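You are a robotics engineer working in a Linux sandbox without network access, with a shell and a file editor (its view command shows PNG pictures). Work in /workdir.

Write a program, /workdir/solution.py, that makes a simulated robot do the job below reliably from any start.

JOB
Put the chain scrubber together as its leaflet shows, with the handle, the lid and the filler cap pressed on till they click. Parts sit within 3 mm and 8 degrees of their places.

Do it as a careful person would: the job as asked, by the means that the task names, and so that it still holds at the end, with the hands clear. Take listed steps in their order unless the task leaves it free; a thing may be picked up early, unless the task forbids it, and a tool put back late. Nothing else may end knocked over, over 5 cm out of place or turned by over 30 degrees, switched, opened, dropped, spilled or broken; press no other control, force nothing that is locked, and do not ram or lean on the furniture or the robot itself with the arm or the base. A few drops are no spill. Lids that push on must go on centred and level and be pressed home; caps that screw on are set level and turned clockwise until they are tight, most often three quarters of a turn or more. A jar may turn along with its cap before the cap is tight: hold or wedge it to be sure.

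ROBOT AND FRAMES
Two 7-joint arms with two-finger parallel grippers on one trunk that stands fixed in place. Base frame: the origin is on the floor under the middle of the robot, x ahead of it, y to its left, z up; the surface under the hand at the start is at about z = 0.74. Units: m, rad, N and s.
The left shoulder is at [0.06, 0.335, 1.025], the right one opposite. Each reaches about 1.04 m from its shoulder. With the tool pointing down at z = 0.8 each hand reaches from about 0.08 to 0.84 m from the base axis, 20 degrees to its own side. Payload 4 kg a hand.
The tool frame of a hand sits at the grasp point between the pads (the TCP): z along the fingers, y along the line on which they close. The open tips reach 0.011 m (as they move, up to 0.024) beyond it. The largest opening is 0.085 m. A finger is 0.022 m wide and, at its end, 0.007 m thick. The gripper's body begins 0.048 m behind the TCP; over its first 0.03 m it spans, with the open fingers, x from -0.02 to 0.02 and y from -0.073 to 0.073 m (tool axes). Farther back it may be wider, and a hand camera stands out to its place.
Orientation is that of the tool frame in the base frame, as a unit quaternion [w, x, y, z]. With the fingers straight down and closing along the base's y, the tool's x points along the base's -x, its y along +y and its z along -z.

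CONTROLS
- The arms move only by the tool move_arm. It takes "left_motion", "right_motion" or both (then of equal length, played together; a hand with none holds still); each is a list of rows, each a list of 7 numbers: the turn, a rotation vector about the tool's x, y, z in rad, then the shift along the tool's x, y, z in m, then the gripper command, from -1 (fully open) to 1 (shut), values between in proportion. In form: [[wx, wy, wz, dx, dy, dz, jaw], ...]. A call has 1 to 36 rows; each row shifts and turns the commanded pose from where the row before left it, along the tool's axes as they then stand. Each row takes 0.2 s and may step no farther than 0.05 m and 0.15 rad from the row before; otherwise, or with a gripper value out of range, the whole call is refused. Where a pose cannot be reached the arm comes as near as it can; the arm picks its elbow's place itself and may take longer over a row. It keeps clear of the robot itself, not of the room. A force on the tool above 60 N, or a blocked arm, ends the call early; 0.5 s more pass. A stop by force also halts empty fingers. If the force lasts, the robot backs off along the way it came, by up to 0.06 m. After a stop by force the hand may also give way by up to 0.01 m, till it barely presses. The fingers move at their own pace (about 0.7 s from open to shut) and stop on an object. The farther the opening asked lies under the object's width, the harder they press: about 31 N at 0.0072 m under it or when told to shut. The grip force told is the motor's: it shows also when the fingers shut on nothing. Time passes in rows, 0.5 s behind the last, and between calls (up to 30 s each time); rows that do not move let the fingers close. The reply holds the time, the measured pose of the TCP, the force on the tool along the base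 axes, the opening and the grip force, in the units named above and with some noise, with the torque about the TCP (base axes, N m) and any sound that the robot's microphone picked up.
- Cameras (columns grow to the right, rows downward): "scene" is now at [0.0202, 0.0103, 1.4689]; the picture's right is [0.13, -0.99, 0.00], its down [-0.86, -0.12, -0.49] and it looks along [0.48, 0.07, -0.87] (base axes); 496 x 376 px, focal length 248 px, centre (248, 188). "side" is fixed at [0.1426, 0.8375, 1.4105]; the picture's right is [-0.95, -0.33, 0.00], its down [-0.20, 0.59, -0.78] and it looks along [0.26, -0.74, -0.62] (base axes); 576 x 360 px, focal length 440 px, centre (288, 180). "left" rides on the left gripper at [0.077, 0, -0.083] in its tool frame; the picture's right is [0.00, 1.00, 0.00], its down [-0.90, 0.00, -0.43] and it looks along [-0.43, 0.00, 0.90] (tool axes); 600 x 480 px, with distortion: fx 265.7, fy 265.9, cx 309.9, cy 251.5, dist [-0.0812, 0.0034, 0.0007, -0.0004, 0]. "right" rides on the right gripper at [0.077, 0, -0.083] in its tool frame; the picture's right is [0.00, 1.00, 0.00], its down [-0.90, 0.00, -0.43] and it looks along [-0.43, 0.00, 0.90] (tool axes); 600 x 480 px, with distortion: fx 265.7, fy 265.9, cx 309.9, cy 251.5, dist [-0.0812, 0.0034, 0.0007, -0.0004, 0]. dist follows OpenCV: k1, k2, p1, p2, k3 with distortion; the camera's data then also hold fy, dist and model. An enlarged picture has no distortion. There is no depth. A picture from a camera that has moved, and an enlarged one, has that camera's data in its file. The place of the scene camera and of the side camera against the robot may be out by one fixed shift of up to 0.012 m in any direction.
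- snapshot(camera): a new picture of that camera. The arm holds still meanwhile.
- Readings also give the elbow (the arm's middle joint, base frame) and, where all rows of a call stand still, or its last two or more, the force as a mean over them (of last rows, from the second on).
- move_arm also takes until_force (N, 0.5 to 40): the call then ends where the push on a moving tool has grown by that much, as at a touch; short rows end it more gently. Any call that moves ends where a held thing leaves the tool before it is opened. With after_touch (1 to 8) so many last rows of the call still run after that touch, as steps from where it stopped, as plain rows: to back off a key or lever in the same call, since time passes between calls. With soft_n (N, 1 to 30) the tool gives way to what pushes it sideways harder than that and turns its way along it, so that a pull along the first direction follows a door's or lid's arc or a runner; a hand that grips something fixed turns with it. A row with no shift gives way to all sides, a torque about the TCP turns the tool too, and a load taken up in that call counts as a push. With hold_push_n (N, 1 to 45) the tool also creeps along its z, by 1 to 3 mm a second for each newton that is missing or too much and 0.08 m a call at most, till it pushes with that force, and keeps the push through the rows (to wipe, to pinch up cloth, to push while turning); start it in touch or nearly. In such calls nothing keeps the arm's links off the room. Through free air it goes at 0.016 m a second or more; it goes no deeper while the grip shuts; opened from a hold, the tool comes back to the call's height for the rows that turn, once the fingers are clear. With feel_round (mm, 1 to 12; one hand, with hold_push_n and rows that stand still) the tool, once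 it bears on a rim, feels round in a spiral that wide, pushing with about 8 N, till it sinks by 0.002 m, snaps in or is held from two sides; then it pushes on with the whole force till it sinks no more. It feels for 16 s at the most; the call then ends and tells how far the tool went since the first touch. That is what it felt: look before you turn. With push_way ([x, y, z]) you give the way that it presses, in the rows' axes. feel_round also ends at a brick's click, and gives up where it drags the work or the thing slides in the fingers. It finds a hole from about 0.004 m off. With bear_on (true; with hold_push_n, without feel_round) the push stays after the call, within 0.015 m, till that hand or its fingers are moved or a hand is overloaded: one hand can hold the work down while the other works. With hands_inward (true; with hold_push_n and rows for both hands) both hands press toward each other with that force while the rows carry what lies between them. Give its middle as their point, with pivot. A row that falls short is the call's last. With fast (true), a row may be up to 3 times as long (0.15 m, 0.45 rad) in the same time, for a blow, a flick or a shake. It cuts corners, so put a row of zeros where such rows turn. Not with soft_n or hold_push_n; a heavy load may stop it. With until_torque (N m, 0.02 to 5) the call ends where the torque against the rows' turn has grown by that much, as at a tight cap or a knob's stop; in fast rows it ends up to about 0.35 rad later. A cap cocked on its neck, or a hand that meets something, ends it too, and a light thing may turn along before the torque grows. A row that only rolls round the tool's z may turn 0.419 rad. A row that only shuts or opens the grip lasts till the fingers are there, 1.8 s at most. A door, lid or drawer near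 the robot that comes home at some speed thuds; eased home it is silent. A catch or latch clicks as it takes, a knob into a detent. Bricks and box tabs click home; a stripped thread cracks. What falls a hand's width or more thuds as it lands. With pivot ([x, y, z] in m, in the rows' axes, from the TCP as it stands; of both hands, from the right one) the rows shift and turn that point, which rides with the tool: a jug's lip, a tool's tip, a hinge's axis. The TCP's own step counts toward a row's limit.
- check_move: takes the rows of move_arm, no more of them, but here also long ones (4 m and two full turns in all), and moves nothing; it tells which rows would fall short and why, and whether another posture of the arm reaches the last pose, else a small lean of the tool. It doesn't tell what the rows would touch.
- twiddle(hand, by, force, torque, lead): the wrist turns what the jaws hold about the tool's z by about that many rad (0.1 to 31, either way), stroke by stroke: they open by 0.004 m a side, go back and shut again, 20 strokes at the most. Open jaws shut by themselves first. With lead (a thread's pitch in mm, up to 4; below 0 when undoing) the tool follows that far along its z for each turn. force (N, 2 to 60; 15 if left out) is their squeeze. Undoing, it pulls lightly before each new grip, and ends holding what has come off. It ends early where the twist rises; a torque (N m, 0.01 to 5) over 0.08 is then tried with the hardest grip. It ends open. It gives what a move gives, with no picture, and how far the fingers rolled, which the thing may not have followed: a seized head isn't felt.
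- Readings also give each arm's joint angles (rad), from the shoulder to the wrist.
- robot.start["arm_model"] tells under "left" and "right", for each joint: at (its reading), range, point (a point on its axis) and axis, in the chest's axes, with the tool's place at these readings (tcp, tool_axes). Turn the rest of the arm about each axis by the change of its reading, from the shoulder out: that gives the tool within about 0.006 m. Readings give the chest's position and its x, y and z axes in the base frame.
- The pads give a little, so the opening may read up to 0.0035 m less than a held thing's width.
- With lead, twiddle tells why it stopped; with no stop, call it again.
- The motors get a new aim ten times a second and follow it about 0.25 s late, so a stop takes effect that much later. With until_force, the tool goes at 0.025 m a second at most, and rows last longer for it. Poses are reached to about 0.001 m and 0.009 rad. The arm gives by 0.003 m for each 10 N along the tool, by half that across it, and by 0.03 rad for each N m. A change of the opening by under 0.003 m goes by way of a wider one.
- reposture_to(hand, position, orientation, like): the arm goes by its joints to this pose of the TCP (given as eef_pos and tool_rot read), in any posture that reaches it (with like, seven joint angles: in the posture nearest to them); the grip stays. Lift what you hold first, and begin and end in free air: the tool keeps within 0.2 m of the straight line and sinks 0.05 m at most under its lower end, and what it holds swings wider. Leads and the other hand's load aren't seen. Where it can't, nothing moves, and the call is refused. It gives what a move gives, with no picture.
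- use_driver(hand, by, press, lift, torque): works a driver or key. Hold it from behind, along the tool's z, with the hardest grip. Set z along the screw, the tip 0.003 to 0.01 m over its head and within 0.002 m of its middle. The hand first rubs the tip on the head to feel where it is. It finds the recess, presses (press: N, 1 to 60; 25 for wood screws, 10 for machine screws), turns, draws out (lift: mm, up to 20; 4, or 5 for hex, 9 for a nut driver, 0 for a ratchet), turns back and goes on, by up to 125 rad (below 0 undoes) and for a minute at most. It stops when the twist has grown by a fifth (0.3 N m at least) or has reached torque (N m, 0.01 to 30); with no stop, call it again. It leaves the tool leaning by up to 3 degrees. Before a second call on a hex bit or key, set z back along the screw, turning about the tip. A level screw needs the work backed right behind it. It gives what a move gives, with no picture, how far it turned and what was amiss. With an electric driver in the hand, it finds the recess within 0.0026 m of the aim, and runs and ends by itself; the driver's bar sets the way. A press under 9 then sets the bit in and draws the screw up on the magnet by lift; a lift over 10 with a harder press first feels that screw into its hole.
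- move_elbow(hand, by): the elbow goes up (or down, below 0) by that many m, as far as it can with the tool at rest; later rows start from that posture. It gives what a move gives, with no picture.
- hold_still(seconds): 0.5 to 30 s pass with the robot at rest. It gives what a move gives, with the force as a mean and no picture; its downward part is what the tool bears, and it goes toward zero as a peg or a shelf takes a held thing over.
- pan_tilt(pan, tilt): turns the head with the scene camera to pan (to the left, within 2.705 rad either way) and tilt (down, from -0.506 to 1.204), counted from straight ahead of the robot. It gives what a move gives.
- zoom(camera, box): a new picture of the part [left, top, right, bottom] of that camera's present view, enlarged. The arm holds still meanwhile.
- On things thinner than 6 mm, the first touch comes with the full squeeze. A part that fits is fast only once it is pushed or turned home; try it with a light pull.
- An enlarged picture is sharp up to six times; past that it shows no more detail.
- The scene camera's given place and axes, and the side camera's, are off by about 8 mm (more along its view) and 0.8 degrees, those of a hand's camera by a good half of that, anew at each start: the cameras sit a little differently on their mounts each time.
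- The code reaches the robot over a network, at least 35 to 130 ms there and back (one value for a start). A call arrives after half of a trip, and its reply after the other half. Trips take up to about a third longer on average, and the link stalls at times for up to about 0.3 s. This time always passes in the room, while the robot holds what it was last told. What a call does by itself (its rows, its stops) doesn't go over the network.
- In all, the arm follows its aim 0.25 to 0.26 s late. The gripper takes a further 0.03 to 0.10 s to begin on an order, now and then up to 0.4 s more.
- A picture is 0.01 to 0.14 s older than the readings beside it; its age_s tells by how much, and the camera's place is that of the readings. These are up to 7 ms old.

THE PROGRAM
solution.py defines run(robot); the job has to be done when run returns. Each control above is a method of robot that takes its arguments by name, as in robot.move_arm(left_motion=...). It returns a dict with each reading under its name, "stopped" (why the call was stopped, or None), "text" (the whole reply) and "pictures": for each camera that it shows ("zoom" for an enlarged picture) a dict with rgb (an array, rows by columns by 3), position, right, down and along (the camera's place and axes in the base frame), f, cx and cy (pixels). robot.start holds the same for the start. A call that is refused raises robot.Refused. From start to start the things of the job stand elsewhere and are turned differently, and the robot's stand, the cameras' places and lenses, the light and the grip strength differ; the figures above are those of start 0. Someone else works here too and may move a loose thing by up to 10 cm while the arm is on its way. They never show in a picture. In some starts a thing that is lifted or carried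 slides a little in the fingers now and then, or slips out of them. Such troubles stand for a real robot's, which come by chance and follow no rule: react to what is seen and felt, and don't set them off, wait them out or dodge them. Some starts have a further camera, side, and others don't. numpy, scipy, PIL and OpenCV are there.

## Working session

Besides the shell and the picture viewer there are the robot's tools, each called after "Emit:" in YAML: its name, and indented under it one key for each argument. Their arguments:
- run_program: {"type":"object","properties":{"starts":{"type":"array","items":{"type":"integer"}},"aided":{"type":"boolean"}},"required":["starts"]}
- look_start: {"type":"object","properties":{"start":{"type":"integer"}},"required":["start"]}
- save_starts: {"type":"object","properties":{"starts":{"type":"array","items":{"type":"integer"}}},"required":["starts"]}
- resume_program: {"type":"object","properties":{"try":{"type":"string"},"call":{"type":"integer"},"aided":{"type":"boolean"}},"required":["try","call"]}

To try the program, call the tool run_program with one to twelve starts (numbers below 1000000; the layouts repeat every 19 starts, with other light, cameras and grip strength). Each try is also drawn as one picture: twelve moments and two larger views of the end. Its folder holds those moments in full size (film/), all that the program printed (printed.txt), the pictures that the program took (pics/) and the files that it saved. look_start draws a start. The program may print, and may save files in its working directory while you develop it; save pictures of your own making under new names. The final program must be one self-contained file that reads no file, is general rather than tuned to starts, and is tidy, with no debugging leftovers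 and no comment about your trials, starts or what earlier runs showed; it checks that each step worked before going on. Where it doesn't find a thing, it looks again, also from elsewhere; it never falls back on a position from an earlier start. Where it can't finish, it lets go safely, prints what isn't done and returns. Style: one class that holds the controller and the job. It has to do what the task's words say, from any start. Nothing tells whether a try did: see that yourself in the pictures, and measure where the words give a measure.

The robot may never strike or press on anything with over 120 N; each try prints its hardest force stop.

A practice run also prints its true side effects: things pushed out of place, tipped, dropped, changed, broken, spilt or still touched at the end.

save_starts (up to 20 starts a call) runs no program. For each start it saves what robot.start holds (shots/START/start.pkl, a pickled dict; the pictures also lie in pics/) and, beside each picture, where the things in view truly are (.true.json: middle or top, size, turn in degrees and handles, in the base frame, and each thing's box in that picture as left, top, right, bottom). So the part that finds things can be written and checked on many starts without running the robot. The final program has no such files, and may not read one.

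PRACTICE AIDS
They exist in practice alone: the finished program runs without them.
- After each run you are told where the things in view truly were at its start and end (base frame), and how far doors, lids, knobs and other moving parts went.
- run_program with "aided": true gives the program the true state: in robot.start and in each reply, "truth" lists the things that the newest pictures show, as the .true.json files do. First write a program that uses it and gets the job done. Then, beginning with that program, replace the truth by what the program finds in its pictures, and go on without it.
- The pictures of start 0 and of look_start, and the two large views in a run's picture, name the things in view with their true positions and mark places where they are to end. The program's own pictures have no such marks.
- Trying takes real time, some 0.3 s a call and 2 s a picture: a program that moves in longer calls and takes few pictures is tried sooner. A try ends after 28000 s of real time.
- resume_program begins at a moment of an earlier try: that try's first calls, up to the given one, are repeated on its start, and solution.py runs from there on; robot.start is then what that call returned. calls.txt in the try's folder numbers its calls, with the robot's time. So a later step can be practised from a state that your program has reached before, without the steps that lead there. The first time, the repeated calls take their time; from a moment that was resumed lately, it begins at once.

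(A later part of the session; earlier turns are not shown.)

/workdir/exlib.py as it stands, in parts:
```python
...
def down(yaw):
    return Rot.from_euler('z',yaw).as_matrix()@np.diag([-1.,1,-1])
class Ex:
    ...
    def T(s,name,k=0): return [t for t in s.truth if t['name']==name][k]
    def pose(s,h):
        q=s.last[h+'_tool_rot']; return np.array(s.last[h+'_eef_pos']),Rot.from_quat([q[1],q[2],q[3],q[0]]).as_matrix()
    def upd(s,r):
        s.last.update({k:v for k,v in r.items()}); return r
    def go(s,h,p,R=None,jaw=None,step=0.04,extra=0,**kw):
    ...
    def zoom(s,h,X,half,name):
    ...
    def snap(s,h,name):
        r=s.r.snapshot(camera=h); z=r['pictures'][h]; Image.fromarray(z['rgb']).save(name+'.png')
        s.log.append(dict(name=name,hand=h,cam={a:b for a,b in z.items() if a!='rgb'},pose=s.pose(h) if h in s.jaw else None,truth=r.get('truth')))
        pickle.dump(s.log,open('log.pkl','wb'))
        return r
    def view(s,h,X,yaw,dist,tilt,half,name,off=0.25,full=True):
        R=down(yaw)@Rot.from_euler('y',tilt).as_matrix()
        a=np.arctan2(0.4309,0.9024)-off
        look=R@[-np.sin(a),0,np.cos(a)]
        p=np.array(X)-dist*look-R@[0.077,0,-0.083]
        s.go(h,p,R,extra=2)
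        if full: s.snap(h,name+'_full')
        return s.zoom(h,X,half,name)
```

View /workdir/v/a.png

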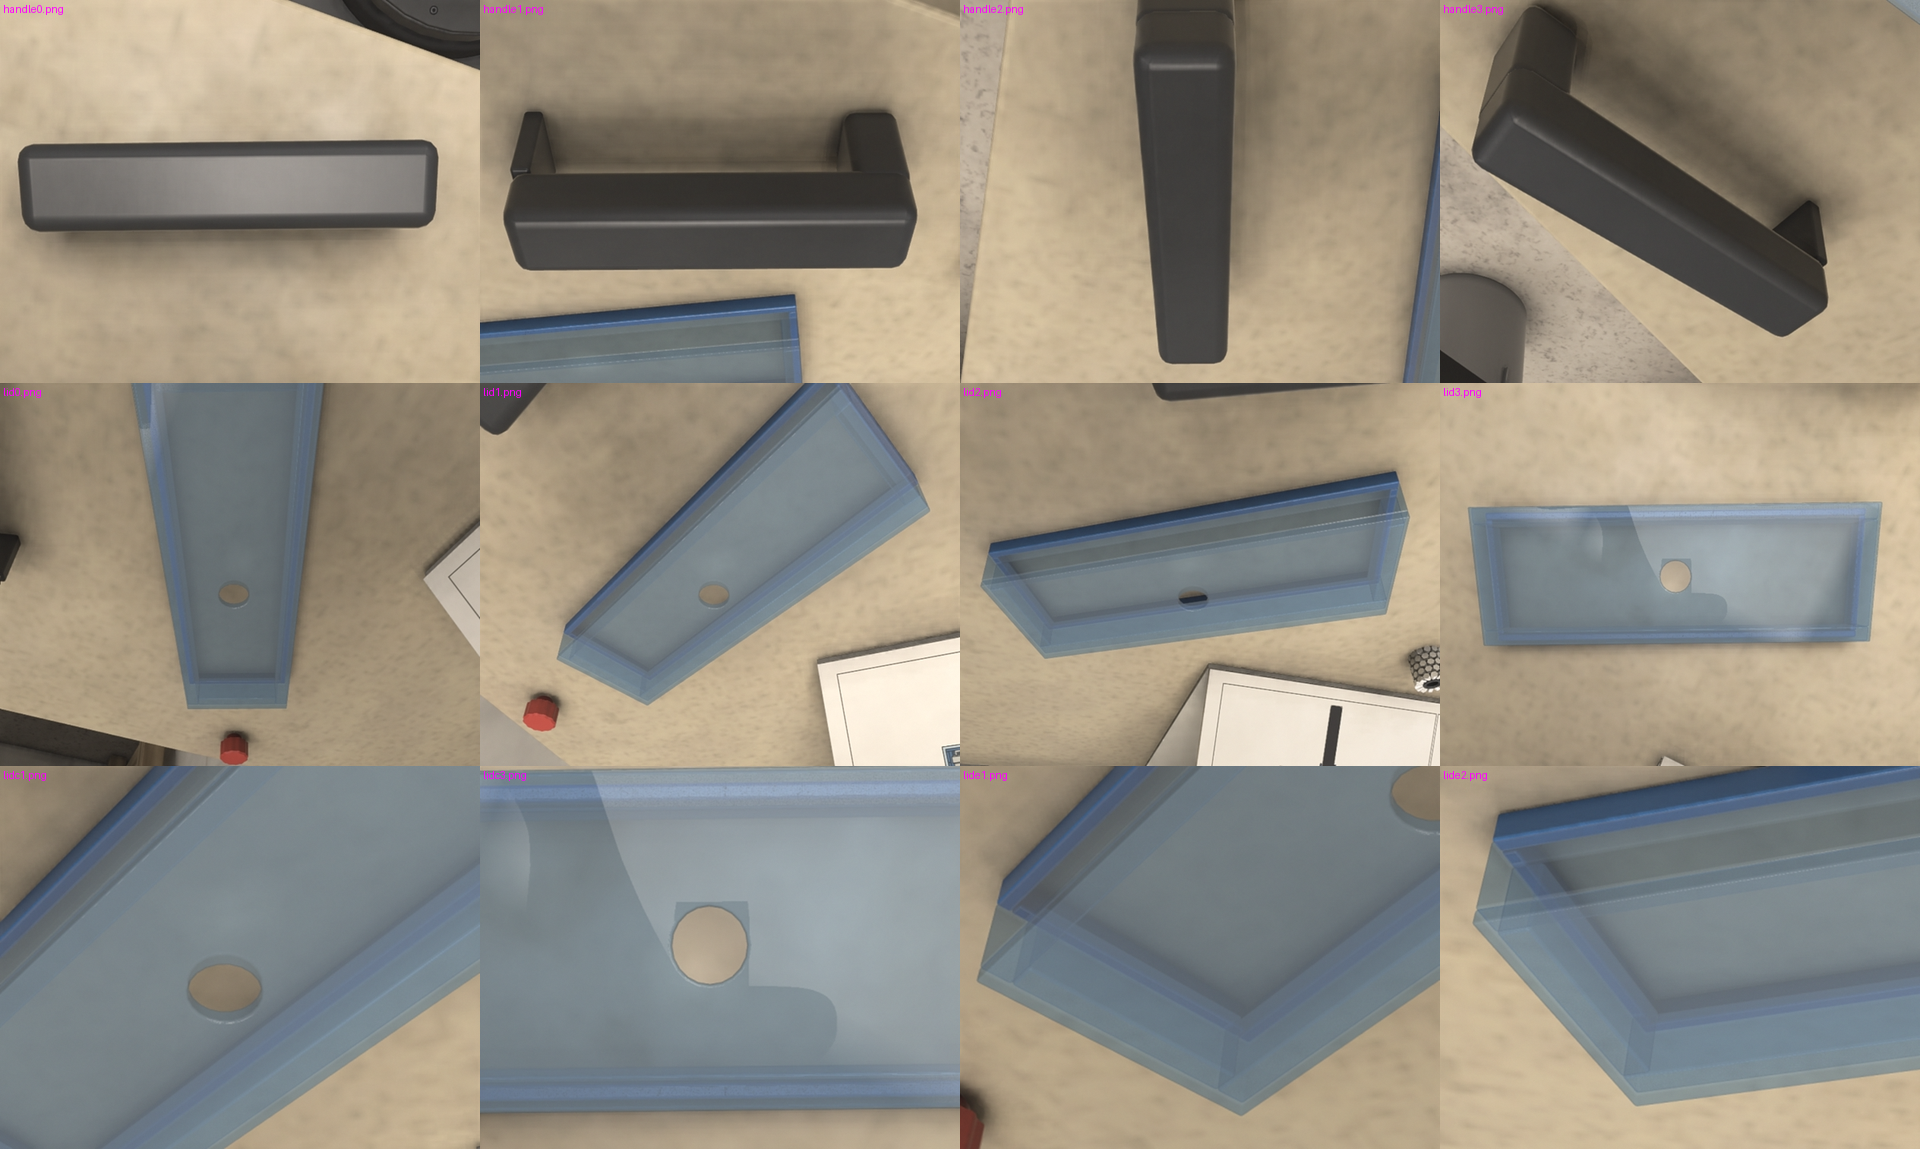

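View /workdir/v/b.png

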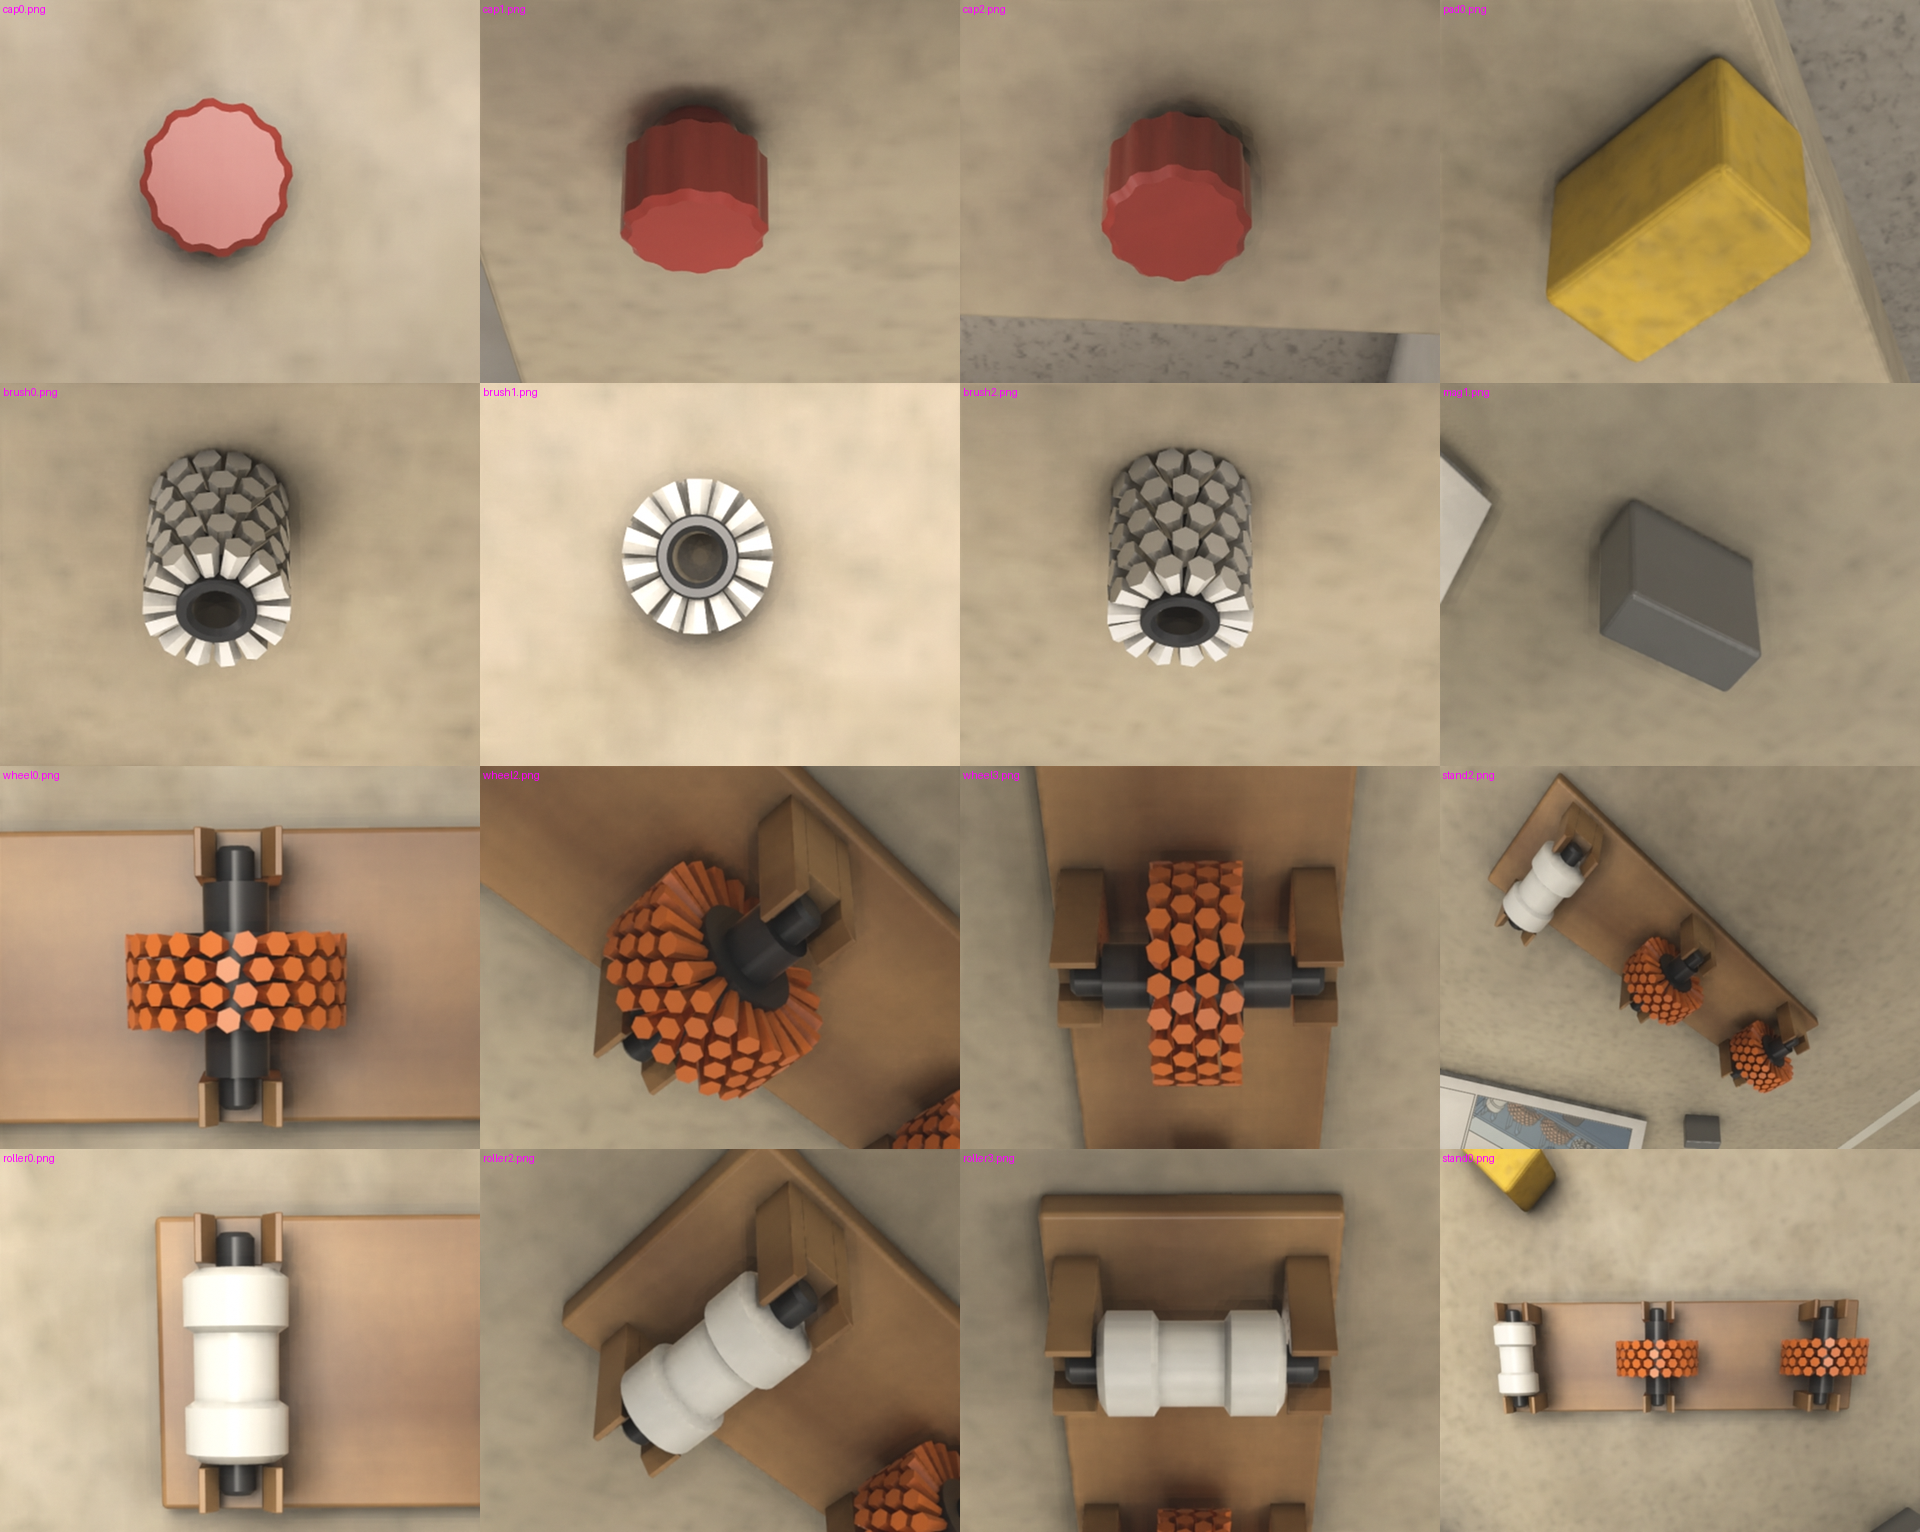

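```bash
cd /workdir; cat > ba.py <<'E'
import numpy as np, cv2, pickle, sys, itertools
from PIL import Image
from scipy.spatial.transform import Rotation as Rot
from scipy.optimize import least_squares
def load(run):
    L=pickle.load(open(run+'/log.pkl','rb'))
    for l in L:
        l['rgb']=np.array(Image.open(f"{run}/{l['name']}.png").convert('RGB')); c=l['cam']
        l['R']=Rot.from_matrix(np.array([c['right'],c['down'],c['along']]).T).as_matrix(); l['p']=np.array(c['position'])
        l['K']=np.array([[c['f'],0,c['cx']],[0,c.get('fy',c['f']),c['cy']],[0,0,1]]); l['D']=np.array(c.get('dist',[0]*5),float)
    return L
def calib(V,off=0.5,verbose=True,intr=False):
    sift=cv2.SIFT_create(contrastThreshold=0.02,enable_precise_upscale=True)
    for v in V:
        g=cv2.cvtColor(v['rgb'],cv2.COLOR_RGB2GRAY)
        k,d=sift.detectAndCompute(g,None); uv=np.array([a.pt for a in k])+off
        n=cv2.undistortPointsIter(uv[:,None],v['K'],v['D'],None,None,(3,30,1e-9))[:,0]
        v['ray']=np.c_[n,np.ones(len(n))]; v['d']=d
    M=[]
    for i,j in itertools.combinations(range(len(V)),2):
        m=[a for a,b in cv2.BFMatcher().knnMatch(V[i]['d'],V[j]['d'],k=2) if a.distance<0.7*b.distance]
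        for a in m: M.append((i,j,*V[i]['ray'][a.queryIdx],*V[j]['ray'][a.trainIdx]))
    M=np.array(M); Rs=np.array([v['R'] for v in V]); ps=np.array([v['p'] for v in V])
    def res(x,M,full=False):
        R=Rs@Rot.from_rotvec(x[:3]).as_matrix(); p=ps+Rs@x[3:6]; i=M[:,0].astype(int); j=M[:,1].astype(int)
        sc=np.array([1+x[6],1+x[7],1]) if intr else 1
        A=M[:,2:5]*sc;B=M[:,5:8]*sc
        if intr: A=A+[x[8],x[9],0];B=B+[x[8],x[9],0]
        a=np.einsum('nij,nj->ni',R[i],A); b=np.einsum('nij,nj->ni',R[j],B); t=p[j]-p[i]
        n=np.cross(a,b); nn=(n*n).sum(1); s=(np.cross(t,b)*n).sum(1)/nn; u=(np.cross(t,a)*n).sum(1)/nn
        r=(t*n).sum(1)/np.sqrt(nn)/np.hypot(s,u)*266
        return (r,s,u,p[i]+s[:,None]*a) if full else r
    x=np.zeros(10 if intr else 6); r,s,u,X=res(x,M,True); M=M[(abs(r)<15)&(s>0.13)&(u>0.13)&(s<0.7)&(u<0.7)&(X[:,2]>0.7)]
    for fs in (3,1,0.3): o=least_squares(res,x,args=(M,),loss='cauchy',f_scale=fs); x=o.x
    r,s,u,X=res(x,M,True)
    if verbose: print(len(M),'med',np.median(abs(r)).round(3),'x mrad,mm',(x*1e3).round(2),'sd',(np.sqrt(np.diag(np.linalg.inv(o.jac.T@o.jac)))*300).round(2))
    return x,X[abs(r)<0.5]
if __name__=='__main__':
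    L=load('runs/004_start11'); out={}
    for h in ('right','left'):
        V=[l for l in L if l['hand']==h and l['name'].endswith('full')]
        print(h,V[0]['cam'])
        rel=np.array([np.r_[v['pose'][1].T@(v['p']-v['pose'][0]),Rot.from_matrix(v['pose'][1].T@v['R']).as_rotvec()] for v in V]); print(np.median(rel,0).round(4),rel.std(0).round(4))
        x,X=calib(V); out[h]=x; calib(V,0);calib(V,intr=True); calib(V[::2]); calib(V[1::2])
        hz,e=np.histogram(X[:,2],np.arange(0.73,0.75,0.001)); print(hz)
    pickle.dump(out,open('cal11.pkl','wb'))
E
time python3 ba.py
```

```text
right {'position': array([ 0.356 , -0.1248,  0.9612]), 'right': array([-0.3199,  0.9474,  0.0028]), 'down': array([0.9192, 0.3097, 0.2433]), 'along': array([ 0.2295,  0.0805, -0.97  ]), 'f': 265.7, 'cx': 309.9, 'cy': 251.5, 'fy': 265.9, 'dist': array([-0.0812,  0.0034,  0.0007, -0.0004,  0.    ]), 'model': 'radial', 'age_s': 0.119}
[ 7.6500e-02 -4.0000e-04 -8.2900e-02 -3.4790e-01 -3.4840e-01  1.5433e+00] [0.0002 0.0005 0.0002 0.0015 0.0014 0.0012]
1057 med 0.366 x mrad,mm [-8.52 -5.49  2.63  3.96 -0.89  2.8 ] sd [0.53 0.51 0.41 0.17 0.19 0.14]
1055 med 0.374 x mrad,mm [-9.57 -4.42  2.21  4.05 -0.85  3.04] sd [0.55 0.52 0.42 0.17 0.19 0.15]
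1057 med 0.337 x mrad,mm [-7.53 -7.08  4.12  3.47 -0.88  1.87  0.29 -4.46  3.58  5.13] sd [1.69 0.77 0.48 0.26 0.25 0.5  1.91 2.69 1.22 1.3 ]
112 med 0.906 x mrad,mm [-11.23  -6.05   5.36   4.73   0.25   0.67] sd [1.93 1.76 1.07 0.64 0.47 0.43]
413 med 0.321 x mrad,mm [-9.75 -4.8   3.02  3.57 -1.49  3.27] sd [0.84 0.7  0.73 0.33 0.31 0.2 ]
[0 0 0 1 1 0 3 2 1 6 6 2 1 4 1 1 4 1 3 8]
left {'position': array([0.4229, 0.2773, 0.955 ]), 'right': array([ 0.4113,  0.9115, -0.0062]), 'down': array([ 0.8836, -0.3971,  0.2482]), 'along': array([ 0.2237, -0.1075, -0.9687]), 'f': 265.7, 'cx': 309.9, 'cy': 251.5, 'fy': 265.9, 'dist': array([-0.0812,  0.0034,  0.0007, -0.0004,  0.    ]), 'model': 'radial', 'age_s': 0.128}
[ 7.6600e-02  4.0000e-04 -8.2700e-02 -3.4880e-01 -3.4780e-01  1.5441e+00] [0.0003 0.0002 0.0002 0.001  0.0015 0.0007]
603 med 0.319 x mrad,mm [-2.06 -0.64  1.68  1.3  -1.46 -6.78] sd [0.63 0.49 0.45 0.2  0.19 0.21]
601 med 0.345 x mrad,mm [-3.22  0.63  1.28  1.49 -1.41 -6.86] sd [0.65 0.51 0.46 0.2  0.2  0.23]
603 med 0.313 x mrad,mm [-1.5  -0.93  1.83  1.27 -1.59 -6.85 -0.27 -1.34  0.41  1.91] sd [1.98 0.68 0.49 0.29 0.28 0.68 2.61 3.32 1.16 1.92]
143 med 0.323 x mrad,mm [-2.08 -2.18  1.2   1.19 -1.11 -5.96] sd [1.8  1.49 1.36 0.88 0.73 0.59]
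76 med 0.404 x mrad,mm [  5.02  28.31 -14.76  -4.09  -1.83 -10.86] sd [1.92 1.33 1.73 0.7  0.62 0.36]
[0 0 0 0 1 0 1 1 7 1 5 4 1 4 0 0 2 2 1 1]
real	0m7.607s
user	0m10.936s
sys	0m0.623s
```

```bash
cd /workdir; cat exlib.py > solution.py; cat >> solution.py <<'E'
def run(robot):
    e=Ex(robot); D=np.radians; h='right'
    P=np.array([0.40,-0.27,0.80]); R0=down(0)
    def show(tag,r):
        e.upd(r); p,R=e.pose(h); print(tag,((p-P)*1e3).round(1),(Rot.from_matrix(R@R0.T).as_rotvec()*1e3).round(0),r[h+'_ft_force'],r[h+'_finger_gap'],r[h+'_gripper_force'],r['time_s'],r['stopped'],r[h+'_elbow'])
    e.go(h,P+[0,0,0.15],R0); e.go(h,P,R0)
    for i in range(3): show('hold',robot.hold_still(seconds=0.5))
    for i in range(3): show('zero',robot.move_arm(right_motion=[[0]*6+[-1]]))
    for i in range(4): show('x0.3',robot.move_arm(right_motion=[[0,0,0,0.0003,0,0,-1]]))
    for i in range(4): show('x-0.3',robot.move_arm(right_motion=[[0,0,0,-0.0003,0,0,-1]]))
    for i in range(3): show('y1',robot.move_arm(right_motion=[[0,0,0,0,0.001,0,-1]]))
    for i in range(3): show('y-1',robot.move_arm(right_motion=[[0,0,0,0,-0.001,0,-1]]))
    for i in range(3): show('wx',robot.move_arm(right_motion=[[0.003,0,0,0,0,0,-1]]))
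    for i in range(3): show('-wx',robot.move_arm(right_motion=[[-0.003,0,0,0,0,0,-1]]))
    for i in range(4): show('z-5',robot.move_arm(right_motion=[[0,0,0,0,0,-0.005,-1]]))
    for i in range(4): show('z5',robot.move_arm(right_motion=[[0,0,0,0,0,0.005,-1]]))
    show('zero10',robot.move_arm(right_motion=[[0]*6+[-1]]*10))
    for j in (-1,-0.5,0,0.25,0.5,0.75,1):
        show(f'jaw{j}',robot.move_arm(right_motion=[[0]*6+[j]]))
        r=robot.move_arm(right_motion=[[0,0,0,0,0,0.005,j]]*6+[[0,0,0,0,0,0.001,j]]*25,until_force=4); show('touch',r)
        if j==0: print(r['text'])
        show('hold',robot.hold_still(seconds=0.5))
        e.go(h,P,R0,j)
E
```

```text
(no output)
```

Emit:
run_program:
  starts: [11]

```text
start 11: the program ran to its end; ended at 83 s after 65 calls; force stops 0; side effects: none; picture: runs/005_start11/film.png
truly, at the start (base frame, m): scrubber body middle [0.425, 0.096, 0.766], turned -164.0 degrees; brush wheel middle [0.449, 0.338, 0.765], turned -114.0 degrees; brush wheel middle [0.422, 0.276, 0.765], turned -114.0 degrees; guide roller middle [0.398, 0.223, 0.765], turned -114.0 degrees; side brush middle [0.366, -0.024, 0.75], turned -78.0 degrees; side brush middle [0.503, 0.01, 0.75], turned 160.0 degrees; wiper pad middle [0.323, 0.252, 0.754], turned 111.0 degrees; swarf magnet middle [0.547, 0.349, 0.751], turned 104.0 degrees; scrubber handle middle [0.354, -0.125, 0.76], turned -161.0 degrees; scrubber lid middle [0.462, -0.137, 0.751], turned -64.0 degrees; filler cap middle [0.522, -0.266, 0.748], turned -141.0 degrees; brush stand middle [0.425, 0.283, 0.754], turned -114.0 degrees; leaflet middle [0.643, 0.099, 0.873], turned -93.0 degrees; scrap tray middle [0.433, 0.565, 0.754], turned -90.0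 degrees
truly, at the end (base frame, m): scrubber body middle [0.425, 0.096, 0.766], turned -164.0 degrees; brush wheel middle [0.449, 0.338, 0.765], turned -114.0 degrees; brush wheel middle [0.422, 0.276, 0.765], turned -114.0 degrees; guide roller middle [0.398, 0.223, 0.765], turned -114.0 degrees; side brush middle [0.366, -0.024, 0.75], turned -78.0 degrees; side brush middle [0.503, 0.01, 0.75], turned 160.0 degrees; wiper pad middle [0.323, 0.252, 0.754], turned 111.0 degrees; swarf magnet middle [0.547, 0.349, 0.751], turned 104.0 degrees; scrubber handle middle [0.354, -0.125, 0.76], turned -161.0 degrees; scrubber lid middle [0.462, -0.137, 0.751], turned -64.0 degrees; filler cap middle [0.522, -0.266, 0.748], turned -141.0 degrees; brush stand middle [0.425, 0.283, 0.754], turned -114.0 degrees; leaflet middle [0.643, 0.099, 0.873], turned -93.0 degrees; scrap tray middle [0.433, 0.565, 0.754], turned -90.0 degrees
ne [0.2901, -0.4132, 1.3678]
touch [  0.2   0.7 -36.7] [-2.  0. -2.] [-0.8, -0.2, 0.8] 0.0324 0.0 62.0 stopped in row 16 (right hand): the force on the tool changed by as much as was asked; the commanded pose now lies on the row's line, as far along as the tool got [0.322, -0.4026, 1.3491]
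hold [  0.2   0.8 -36.7] [-2.  0. -2.] [0.3, 0.4, 1.0] 0.0324 0.0 63.1 None [0.3189, -0.4022, 1.3464]
go right [ 0.4  -0.27  0.8 ] err mm [0.8 0.  1.1] rot [-0.002 -0.002 -0.002] None F [-0.4, -0.5, 0.3] gap 0.0324 0.1 q [-0.326, 0.632, -0.695, 2.15, 0.731, 0.607, 2.241] t 63.9 0.7
jaw0.5 [1.1 0.  0.9] [-2. -2. -2.] [0.1, -1.0, -0.1] 0.0211 0.0 65.0 None [0.2914, -0.4154, 1.3654]
touch [  1.4   0.2 -35.9] [-2.  0. -2.] [-0.2, 0.5, -0.2] 0.0211 0.1 68.5 stopped in row 14 (right hand): the force on the tool changed by as much as was asked; the commanded pose now lies on the row's line, as far along as the tool got [0.3194, -0.4009, 1.3464]
hold [  1.5   0.1 -35.9] [-2. -2. -2.] [1.5, 0.0, -0.6] 0.0211 0.2 69.5 None [0.3194, -0.4009, 1.3464]
go right [ 0.4  -0.27  0.8 ] err mm [-1.  -0.6  0.5] rot [0.002 0.    0.004] None F [0.0, 0.1, 0.1] gap 0.0211 0.0 q [-0.337, 0.635, -0.703, 2.155, 0.737, 0.606, 2.244] t 70.3 0.4
jaw0.75 [-1.1  0.1  0. ] [2. 4. 6.] [0.6, -0.9, -0.5] 0.0102 0.2 71.3 None [0.2925, -0.4176, 1.3639]
touch [ -1.5   1.1 -35.7] [2. 4. 6.] [-0.2, 0.9, 0.2] 0.0102 0.0 74.7 stopped in row 14 (right hand): the force on the tool changed by as much as was asked; the commanded pose now lies on the row's line, as far along as the tool got [0.3189, -0.4016, 1.349]
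hold [ -1.4   1.  -35.7] [2. 4. 6.] [0.0, 0.2, 0.0] 0.0102 0.0 75.7 None [0.3189, -0.4016, 1.349]
go right [ 0.4  -0.27  0.8 ] err mm [-1.6 -1.1  0.1] rot [ 0.    -0.006 -0.004] None F [-0.4, 0.7, 0.0] gap 0.0102 0.0 q [-0.333, 0.63, -0.698, 2.164, 0.747, 0.593, 2.224] t 76.5 0.4
jaw1 [-1.5 -1.3  0.2] [ 0. -6. -4.] [0.4, 0.4, 0.0] 0.0 30.1 77.5 None [0.2881, -0.4193, 1.3663]
touch [  0.   -1.5 -35.7] [ 0. -6. -4.] [0.5, 1.1, 1.0] 0.0 30.4 81.0 stopped in row 15 (right hand): the force on the tool changed by as much as was asked; the commanded pose now lies on the row's line, as far along as the tool got [0.3182, -0.4025, 1.3498]
hold [  0.   -1.4 -35.9] [ 0. -6. -4.] [-0.9, 0.4, -0.3] 0.0 29.9 82.1 None [0.3182, -0.4025, 1.3498]
go right [ 0.4  -0.27  0.8 ] err mm [ 0.2 -0.6 -0.4] rot [ 0.     0.002 -0.004] None F [0.1, 0.3, -0.1] gap 0.0 30.7 q [-0.337, 0.642, -0.707, 2.152, 0.744, 0.611, 2.229] t 83.0 0.6
```

```bash
cd /workdir; head -52 runs/005_start11/printed.txt | cut -c1-220
```

```text
go right [ 0.4  -0.27  0.95] err mm [-1.3 -1.2 -1.3] rot [ 0.    -0.002  0.   ] None F [0.6, -0.6, 0.4] gap 0.0852 0.1 q [-0.59, 0.349, -0.972, 1.95, 0.339, 1.014, 2.604] t 1.6 1.1
go right [ 0.4  -0.27  0.8 ] err mm [-1.1  1.4  0. ] rot [0.002 0.002 0.   ] None F [0.1, 0.8, 0.4] gap 0.0852 0.0 q [-0.307, 0.627, -0.668, 2.154, 0.705, 0.593, 2.264] t 3.0 0.7
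hold [-0.7  1.2 -0.2] [0. 0. 0.] [0.0, -0.1, 0.7] 0.0852 0.2 4.1 None [0.2891, -0.4087, 1.3664]
hold [-0.7  1.2 -0.2] [0. 0. 0.] [0.1, 0.0, -0.3] 0.0852 0.1 5.1 None [0.2891, -0.4087, 1.3664]
hold [-0.7  1.2 -0.2] [0. 0. 0.] [0.9, -0.4, 0.0] 0.0852 0.1 6.2 None [0.2891, -0.4087, 1.3664]
zero [-0.7  1.2 -0.2] [0. 0. 0.] [0.1, 0.0, -0.2] 0.0852 0.1 6.9 None [0.2891, -0.4087, 1.3664]
zero [-0.7  1.2 -0.2] [0. 0. 0.] [-0.4, -0.4, -0.5] 0.0852 0.2 7.8 None [0.2891, -0.4087, 1.3664]
zero [-0.7  1.2 -0.2] [0. 0. 0.] [0.5, 0.1, -0.2] 0.0852 0.0 8.6 None [0.2891, -0.4087, 1.3664]
x0.3 [ 0.6  1.3 -0.3] [0. 0. 0.] [-1.2, -0.3, -0.1] 0.0852 0.2 9.4 None [0.2894, -0.4099, 1.3673]
x0.3 [0.3 0.3 1. ] [0. 0. 0.] [0.0, 0.2, 0.9] 0.0852 0.1 10.1 None [0.2885, -0.4126, 1.37]
x0.3 [0.3 0.3 0.9] [0. 0. 0.] [0.1, 0.0, -0.2] 0.0852 0.0 10.9 None [0.2905, -0.4123, 1.3684]
x0.3 [0.3 0.3 0.9] [0. 0. 0.] [-0.2, -0.4, -0.6] 0.0852 0.1 11.7 None [0.2905, -0.4123, 1.3684]
x-0.3 [0.3 0.3 0.9] [0. 0. 0.] [0.1, -1.0, -0.6] 0.0852 0.1 12.4 None [0.2905, -0.4123, 1.3684]
x-0.3 [0.3 0.3 0.9] [0. 0. 0.] [0.2, -0.4, 0.3] 0.0852 0.0 13.2 None [0.2905, -0.4123, 1.3684]
x-0.3 [0.3 0.3 0.9] [0. 0. 0.] [-0.1, 0.1, -0.1] 0.0852 0.1 14.0 None [0.2905, -0.4123, 1.3684]
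x-0.3 [1.3 0.2 0.7] [0. 0. 0.] [-1.2, -0.3, 0.4] 0.0852 0.0 14.8 None [0.2897, -0.4093, 1.3657]
y1 [1.1 1.9 0.5] [0. 0. 0.] [-0.6, 0.2, -0.6] 0.0852 0.0 15.5 None [0.2888, -0.408, 1.3672]
y1 [1.3 2.9 0.7] [0. 0. 0.] [-0.2, 0.0, -0.6] 0.0852 0.1 16.3 None [0.2891, -0.4088, 1.3695]
y1 [1.3 3.8 0.7] [0. 0. 0.] [-0.2, 0.5, -0.6] 0.0852 0.1 17.1 None [0.2921, -0.4069, 1.3651]
y-1 [1.2 3.  0.8] [ 0. -2.  0.] [0.3, 0.5, 0.3] 0.0852 0.1 18.0 None [0.2914, -0.4069, 1.3678]
y-1 [1.1 2.  0.6] [0. 0. 0.] [0.4, -1.0, -0.4] 0.0852 0.1 18.8 None [0.2904, -0.4091, 1.3638]
y-1 [1.1 0.8 0.2] [0. 0. 0.] [-0.5, -0.2, -0.2] 0.0852 0.2 19.5 None [0.2904, -0.4091, 1.3638]
wx [1.  0.9 1.5] [0. 0. 0.] [0.2, 0.4, 0.2] 0.0852 0.1 20.3 None [0.2871, -0.4088, 1.3707]
wx [1.3 0.6 1.4] [-8.  0.  0.] [0.5, 0.4, 1.2] 0.0852 0.1 21.1 None [0.2915, -0.4115, 1.3688]
wx [1.  0.9 1.3] [-4.  0.  0.] [-0.1, -0.8, -0.5] 0.0852 0.1 21.9 None [0.2889, -0.4087, 1.3679]
-wx [1.  0.9 1.3] [-4.  0.  0.] [-0.6, 0.0, -0.1] 0.0852 0.0 22.6 None [0.2889, -0.4087, 1.3679]
-wx [1.  0.9 1.3] [-4.  0.  0.] [0.0, 0.5, 0.4] 0.0852 0.1 23.4 None [0.2889, -0.4087, 1.3679]
-wx [1.  0.9 1.3] [-4.  0.  0.] [0.8, -0.2, 0.7] 0.0852 0.1 24.2 None [0.2889, -0.4087, 1.3679]
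z-5 [1.9 0.9 6.1] [ 4.  0. -2.] [0.9, -0.3, 0.2] 0.0852 0.0 24.9 None [0.2858, -0.4127, 1.3693]
z-5 [ 1.6  1.2 11.6] [4. 0. 0.] [-0.9, -0.2, 0.4] 0.0852 0.0 25.7 None [0.2791, -0.4132, 1.3721]
z-5 [ 1.8  1.1 16.3] [ 4.  2. -2.] [-0.5, 0.6, 0.1] 0.0852 0.1 26.5 None [0.2775, -0.4153, 1.3768]
z-5 [ 2.2  1.  21.8] [4. 0. 0.] [-0.4, -0.2, -0.1] 0.0852 0.0 27.2 None [0.2716, -0.4183, 1.3761]
z5 [ 1.3  1.1 16.4] [4. 2. 0.] [0.2, 0.2, -0.5] 0.0852 0.0 28.0 None [0.2757, -0.4162, 1.3753]
z5 [ 2.2  0.8 11.4] [4. 2. 0.] [-0.6, -0.7, -0.3] 0.0852 0.0 28.8 None [0.2835, -0.4166, 1.3718]
z5 [1.3 0.9 5.6] [ 4.  2. -2.] [0.0, -0.6, 0.6] 0.0852 0.0 29.6 None [0.2861, -0.4133, 1.37]
z5 [1.5 1.2 0.9] [4. 2. 0.] [-0.5, -0.4, 0.1] 0.0852 0.0 30.3 None [0.2909, -0.4133, 1.3669]
zero10 [1.2 1.  0.7] [4. 2. 0.] [0.5, -0.6, 0.1] 0.0852 0.1 32.9 None [0.2909, -0.4133, 1.3669]
jaw-1 [1.2 1.  0.7] [4. 2. 0.] [0.1, 0.6, 0.1] 0.0852 0.0 33.7 None [0.2909, -0.4133, 1.3669]
touch [  1.3   2.  -49.6] [6. 2. 0.] [-0.2, 0.0, 1.4] 0.0852 0.5 40.1 stopped in row 30 (right hand): the force on the tool changed by as much as was asked; the commanded pose now lies on the row's line, as far along as 
hold [  1.5   1.7 -49.5] [4. 2. 0.] [-0.5, 1.1, 0.5] 0.0852 0.1 41.2 None [0.3308, -0.3891, 1.3428]
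go right [ 0.4  -0.27  0.8 ] err mm [-0.9  0.4 -0.1] rot [-0.006  0.     0.   ] None F [-0.5, -0.3, 0.4] gap 0.0852 0.1 q [-0.307, 0.627, -0.672, 2.155, 0.719, 0.595, 2.248] t 42.2 0.7
jaw-0.5 [-1.   0.2 -0.4] [-6.  0.  0.] [0.8, -0.2, 0.1] 0.064 0.0 43.2 None [0.2897, -0.4121, 1.3689]
touch [ -0.1  -0.2 -42. ] [-4.  2.  0.] [-0.8, -1.1, 1.6] 0.0645 0.1 48.0 stopped in row 22 (right hand): the force on the tool changed by as much as was asked; the commanded pose now lies on the row's line, as far along
hold [ -0.1  -0.2 -41.9] [-6.  0.  0.] [-0.1, 0.7, 0.0] 0.0645 0.0 49.1 None [0.3259, -0.3935, 1.3429]
go right [ 0.4  -0.27  0.8 ] err mm [-0.2  0.9 -0.4] rot [ 0.004 -0.002  0.   ] None F [0.3, -0.5, 0.6] gap 0.0645 0.0 q [-0.321, 0.63, -0.682, 2.155, 0.723, 0.593, 2.25] t 50.1 0.9
jaw0 [-0.2  1.  -0.5] [4. 0. 0.] [0.8, -0.2, -0.1] 0.0423 0.0 51.2 None [0.2902, -0.4158, 1.368]
touch [ -0.4  -1.2 -37.6] [4. 0. 0.] [0.4, 0.4, -0.7] 0.0422 0.0 55.1 stopped in row 17 (right hand): the force on the tool changed by as much as was asked; the commanded pose now lies on the row's line, as far along as 
time_s: 55.1
left_eef_pos: [0.4568, 0.2947, 1.0561]
left_tool_rot: [0.001, 0.0, 1.0, 0.0]
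left_ft_force: [0.9, 0.7, 0.2]
left_wrist_torque: [-0.03, 0.03, 0.02]
```

```bash
cd /workdir
sed -i 's/s.go(h,p,R,extra=2)/s.go(h,p,R,extra=2); s.upd(s.r.hold_still(seconds=0.5))/' exlib.py
cat exlib.py > solution.py; cat >> solution.py <<'E'
def run(robot):
    e=Ex(robot); D=np.radians
    b=e.T('scrubber body'); c=np.array(b['centre']); yaw=np.radians(b['yaw']+180)
    ax=np.array([np.cos(yaw),np.sin(yaw),0])
    e.go('left',[0.4,0.5,1.05],down(0))
    e.go('right',[0.4,0.0,0.95],down(0))
    for i,(y,t) in enumerate([(0,0.195),(0,-0.4),(-45,0),(-90,-0.45),(-90,0.195),(-135,-0.2),(-180,-0.2),(-180,0.195),(-225,0),(-270,-0.2),(-270,0.195)]):
        e.view('right',c,yaw+D(y),0.21,t,0.1,f'b{i}')
        if i in (3,4,9,1):
            for k in (-1,0,1): e.zoom('right',c+k*0.05*ax+[0,0,0.01],0.047,f'b{i}_{k+1}')
    e.go('right',[0.4,0.0,0.95],down(D(-200)))
    e.go('right',[0.4,-0.1,0.95],down(D(-100)))
    e.go('right',[0.4,0.0,0.95],down(0))
    R=down(0)@Rot.from_euler('y',0.9).as_matrix()
    if R[0,2]<0: R=down(0)@Rot.from_euler('y',-0.9).as_matrix()
    e.go('right',[0.5,0.0,1.25],down(0))
    r=robot.pan_tilt(pan=0,tilt=0.45)
    for j in (-1,0,0.6):
        e.upd(robot.move_arm(right_motion=[[0]*6+[j]]))
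        r=robot.zoom(camera='scene',box=[185,120,311,215]); z=r['pictures']['zoom']; Image.fromarray(z['rgb']).save(f'g{j}.png')
        e.log.append(dict(name=f'g{j}',hand='scene',cam={a:b for a,b in z.items() if a!='rgb'},pose=e.pose('right')))
    e.go('right',[0.5,0.0,1.25],down(D(-90)),extra=3)
    r=robot.zoom(camera='scene',box=[175,90,321,200]); z=r['pictures']['zoom']; Image.fromarray(z['rgb']).save(f'gs.png')
    e.log.append(dict(name=f'gs',hand='scene',cam={a:b for a,b in z.items() if a!='rgb'},pose=e.pose('right')))
    e.snap('scene','end')
E
```

```text
(no output)
```

Emit:
run_program:
  starts: [11]
  aided: true

```text
start 11: the program ran to its end; ended at 64 s after 72 calls; force stops 0; side effects: none; picture: runs/006_start11/film.png
truly, at the start (base frame, m): scrubber body middle [0.425, 0.096, 0.766], turned -164.0 degrees; brush wheel middle [0.449, 0.338, 0.765], turned -114.0 degrees; brush wheel middle [0.422, 0.276, 0.765], turned -114.0 degrees; guide roller middle [0.398, 0.223, 0.765], turned -114.0 degrees; side brush middle [0.366, -0.024, 0.75], turned -78.0 degrees; side brush middle [0.503, 0.01, 0.75], turned 160.0 degrees; wiper pad middle [0.323, 0.252, 0.754], turned 111.0 degrees; swarf magnet middle [0.547, 0.349, 0.751], turned 104.0 degrees; scrubber handle middle [0.354, -0.125, 0.76], turned -161.0 degrees; scrubber lid middle [0.462, -0.137, 0.751], turned -64.0 degrees; filler cap middle [0.522, -0.266, 0.748], turned -141.0 degrees; brush stand middle [0.425, 0.283, 0.754], turned -114.0 degrees; leaflet middle [0.643, 0.099, 0.873], turned -93.0 degrees; scrap tray middle [0.433, 0.565, 0.754], turned -90.0 degrees
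truly, at the end (base frame, m): scrubber body middle [0.425, 0.096, 0.766], turned -164.0 degrees; brush wheel middle [0.449, 0.338, 0.765], turned -114.0 degrees; brush wheel middle [0.422, 0.276, 0.765], turned -114.0 degrees; guide roller middle [0.398, 0.223, 0.765], turned -114.0 degrees; side brush middle [0.366, -0.024, 0.75], turned -78.0 degrees; side brush middle [0.503, 0.01, 0.75], turned 160.0 degrees; wiper pad middle [0.323, 0.252, 0.754], turned 111.0 degrees; swarf magnet middle [0.547, 0.349, 0.751], turned 104.0 degrees; scrubber handle middle [0.354, -0.125, 0.76], turned -161.0 degrees; scrubber lid middle [0.462, -0.137, 0.751], turned -64.0 degrees; filler cap middle [0.522, -0.266, 0.748], turned -141.0 degrees; scrap tray middle [0.433, 0.565, 0.754], turned -90.0 degrees; new gear middle [0.483, 0.655, 0.746], turned -90.0 degrees; brush stand middle [0.425, 0.283, 0.754], turned -114.0 degrees; leaflet middle [0.643, 0.099, 0.873], turned -93.0 degrees; leaflet middle [0.644, 0.77, 0.873], turned -90.0 degrees
] gap 0.0852 0.0 q [0.504, 0.822, -0.586, 1.262, 0.452, 1.182, 1.529] t 13.7 1.1
go right [0.4192 0.1161 0.8925] err mm [0.2 0.2 0.4] rot [-0.0052 -0.0008  0.0003] None F [-0.6, 0.2, 0.4] gap 0.0852 0.2 q [0.983, 1.023, -0.225, 0.805, 0.485, 1.682, 0.681] t 17.6 1.2
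go right [0.4414 0.0389 0.8797] err mm [ 0.6  0.1 -0.8] rot [-0.0017 -0.0006  0.0017] None F [0.2, 0.0, -0.4] gap 0.0852 0.0 q [0.353, 0.7, -0.518, 1.538, 0.195, 0.89, 0.986] t 21.9 1.1
go right [0.4196 0.0863 0.8937] err mm [0.2 0.4 1. ] rot [ 0.0039 -0.      0.0001] None F [-0.1, -0.9, 1.0] gap 0.0852 0.1 q [0.796, 0.852, -0.18, 1.072, 0.162, 1.424, 0.098] t 26.5 1.1
go right [0.4144 0.093  0.8937] err mm [-0.7  0.  -0.9] rot [-0.0028  0.002  -0.0026] None F [0.0, -0.4, -0.6] gap 0.0852 0.1 q [0.791, 0.833, -0.052, 1.107, -0.066, 1.377, -0.536] t 30.2 1.0
go right [0.3679 0.0796 0.8797] err mm [ 0.6 -0.8  0.5] rot [0.0021 0.0052 0.0012] None F [0.3, 0.6, -0.4] gap 0.0852 0.1 q [1.038, 0.555, 0.065, 1.698, 0.127, 0.745, -0.794] t 33.3 0.8
go right [0.3933 0.1136 0.889 ] err mm [-0.2 -0.4  0.1] rot [-0.0039 -0.0072 -0.0032] None F [0.7, 0.4, 0.9] gap 0.0852 0.0 q [1.038, 0.714, 0.201, 1.342, -0.136, 1.098, -1.335] t 37.0 1.0
go right [0.422  0.1066 0.8937] err mm [ 0.   1.2 -0.3] rot [ 0.0058  0.0014 -0.0011] None F [0.4, 0.5, 0.6] gap 0.0852 0.0 q [0.946, 0.681, 0.286, 1.429, -0.436, 1.002, -1.792] t 40.6 1.9
go right [0.4086 0.1531 0.8797] err mm [1.6 0.6 0.4] rot [-0.0043  0.0026  0.0014] None F [-0.5, -0.1, -0.5] gap 0.0852 0.0 q [1.192, 0.948, 0.442, 0.955, -0.199, 1.414, -2.149] t 44.4 1.1
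go right [0.4  0.   0.95] err mm [-0.9 -0.6  0.5] rot [ 0.0049 -0.007   0.0053] None F [0.3, -0.8, 0.2] gap 0.0852 0.1 q [0.89, 0.466, 0.182, 1.574, -0.089, 1.101, -1.031] t 47.9 1.0
go right [ 0.4  -0.1   0.95] err mm [-1.3 -0.4  0.1] rot [-0.0021  0.0087 -0.0024] None F [-1.1, 0.2, 0.1] gap 0.0852 0.0 q [0.435, 0.356, -0.209, 1.759, 0.08, 1.044, 0.724] t 51.1 1.8
go right [0.4  0.   0.95] err mm [ 1.8 -0.7 -1.4] rot [-0.004 -0.008  0.002] None F [0.1, -0.1, 0.9] gap 0.0852 0.0 q [0.387, 0.553, -0.604, 1.543, 0.342, 1.15, 2.082] t 54.2 1.6
go right [0.5  0.   1.25] err mm [-18.2  -1.7 -54.5] rot [ 0.     0.004 -0.008] None F [-0.5, -0.4, -0.5] gap 0.0852 0.0 q [0.649, 0.66, -0.035, 0.422, 0.021, 2.061, 2.468] t 57.8 2.9
go right [0.5  0.   1.25] err mm [-17.5  -1.5 -51.4] rot [ 0.0062 -0.0154  1.4367] None F [0.7, -0.4, 0.1] gap 0.0853 0.2 q [0.649, 0.646, -0.021, 0.44, 0.009, 2.042, 2.346] t 63.6 0.6
```

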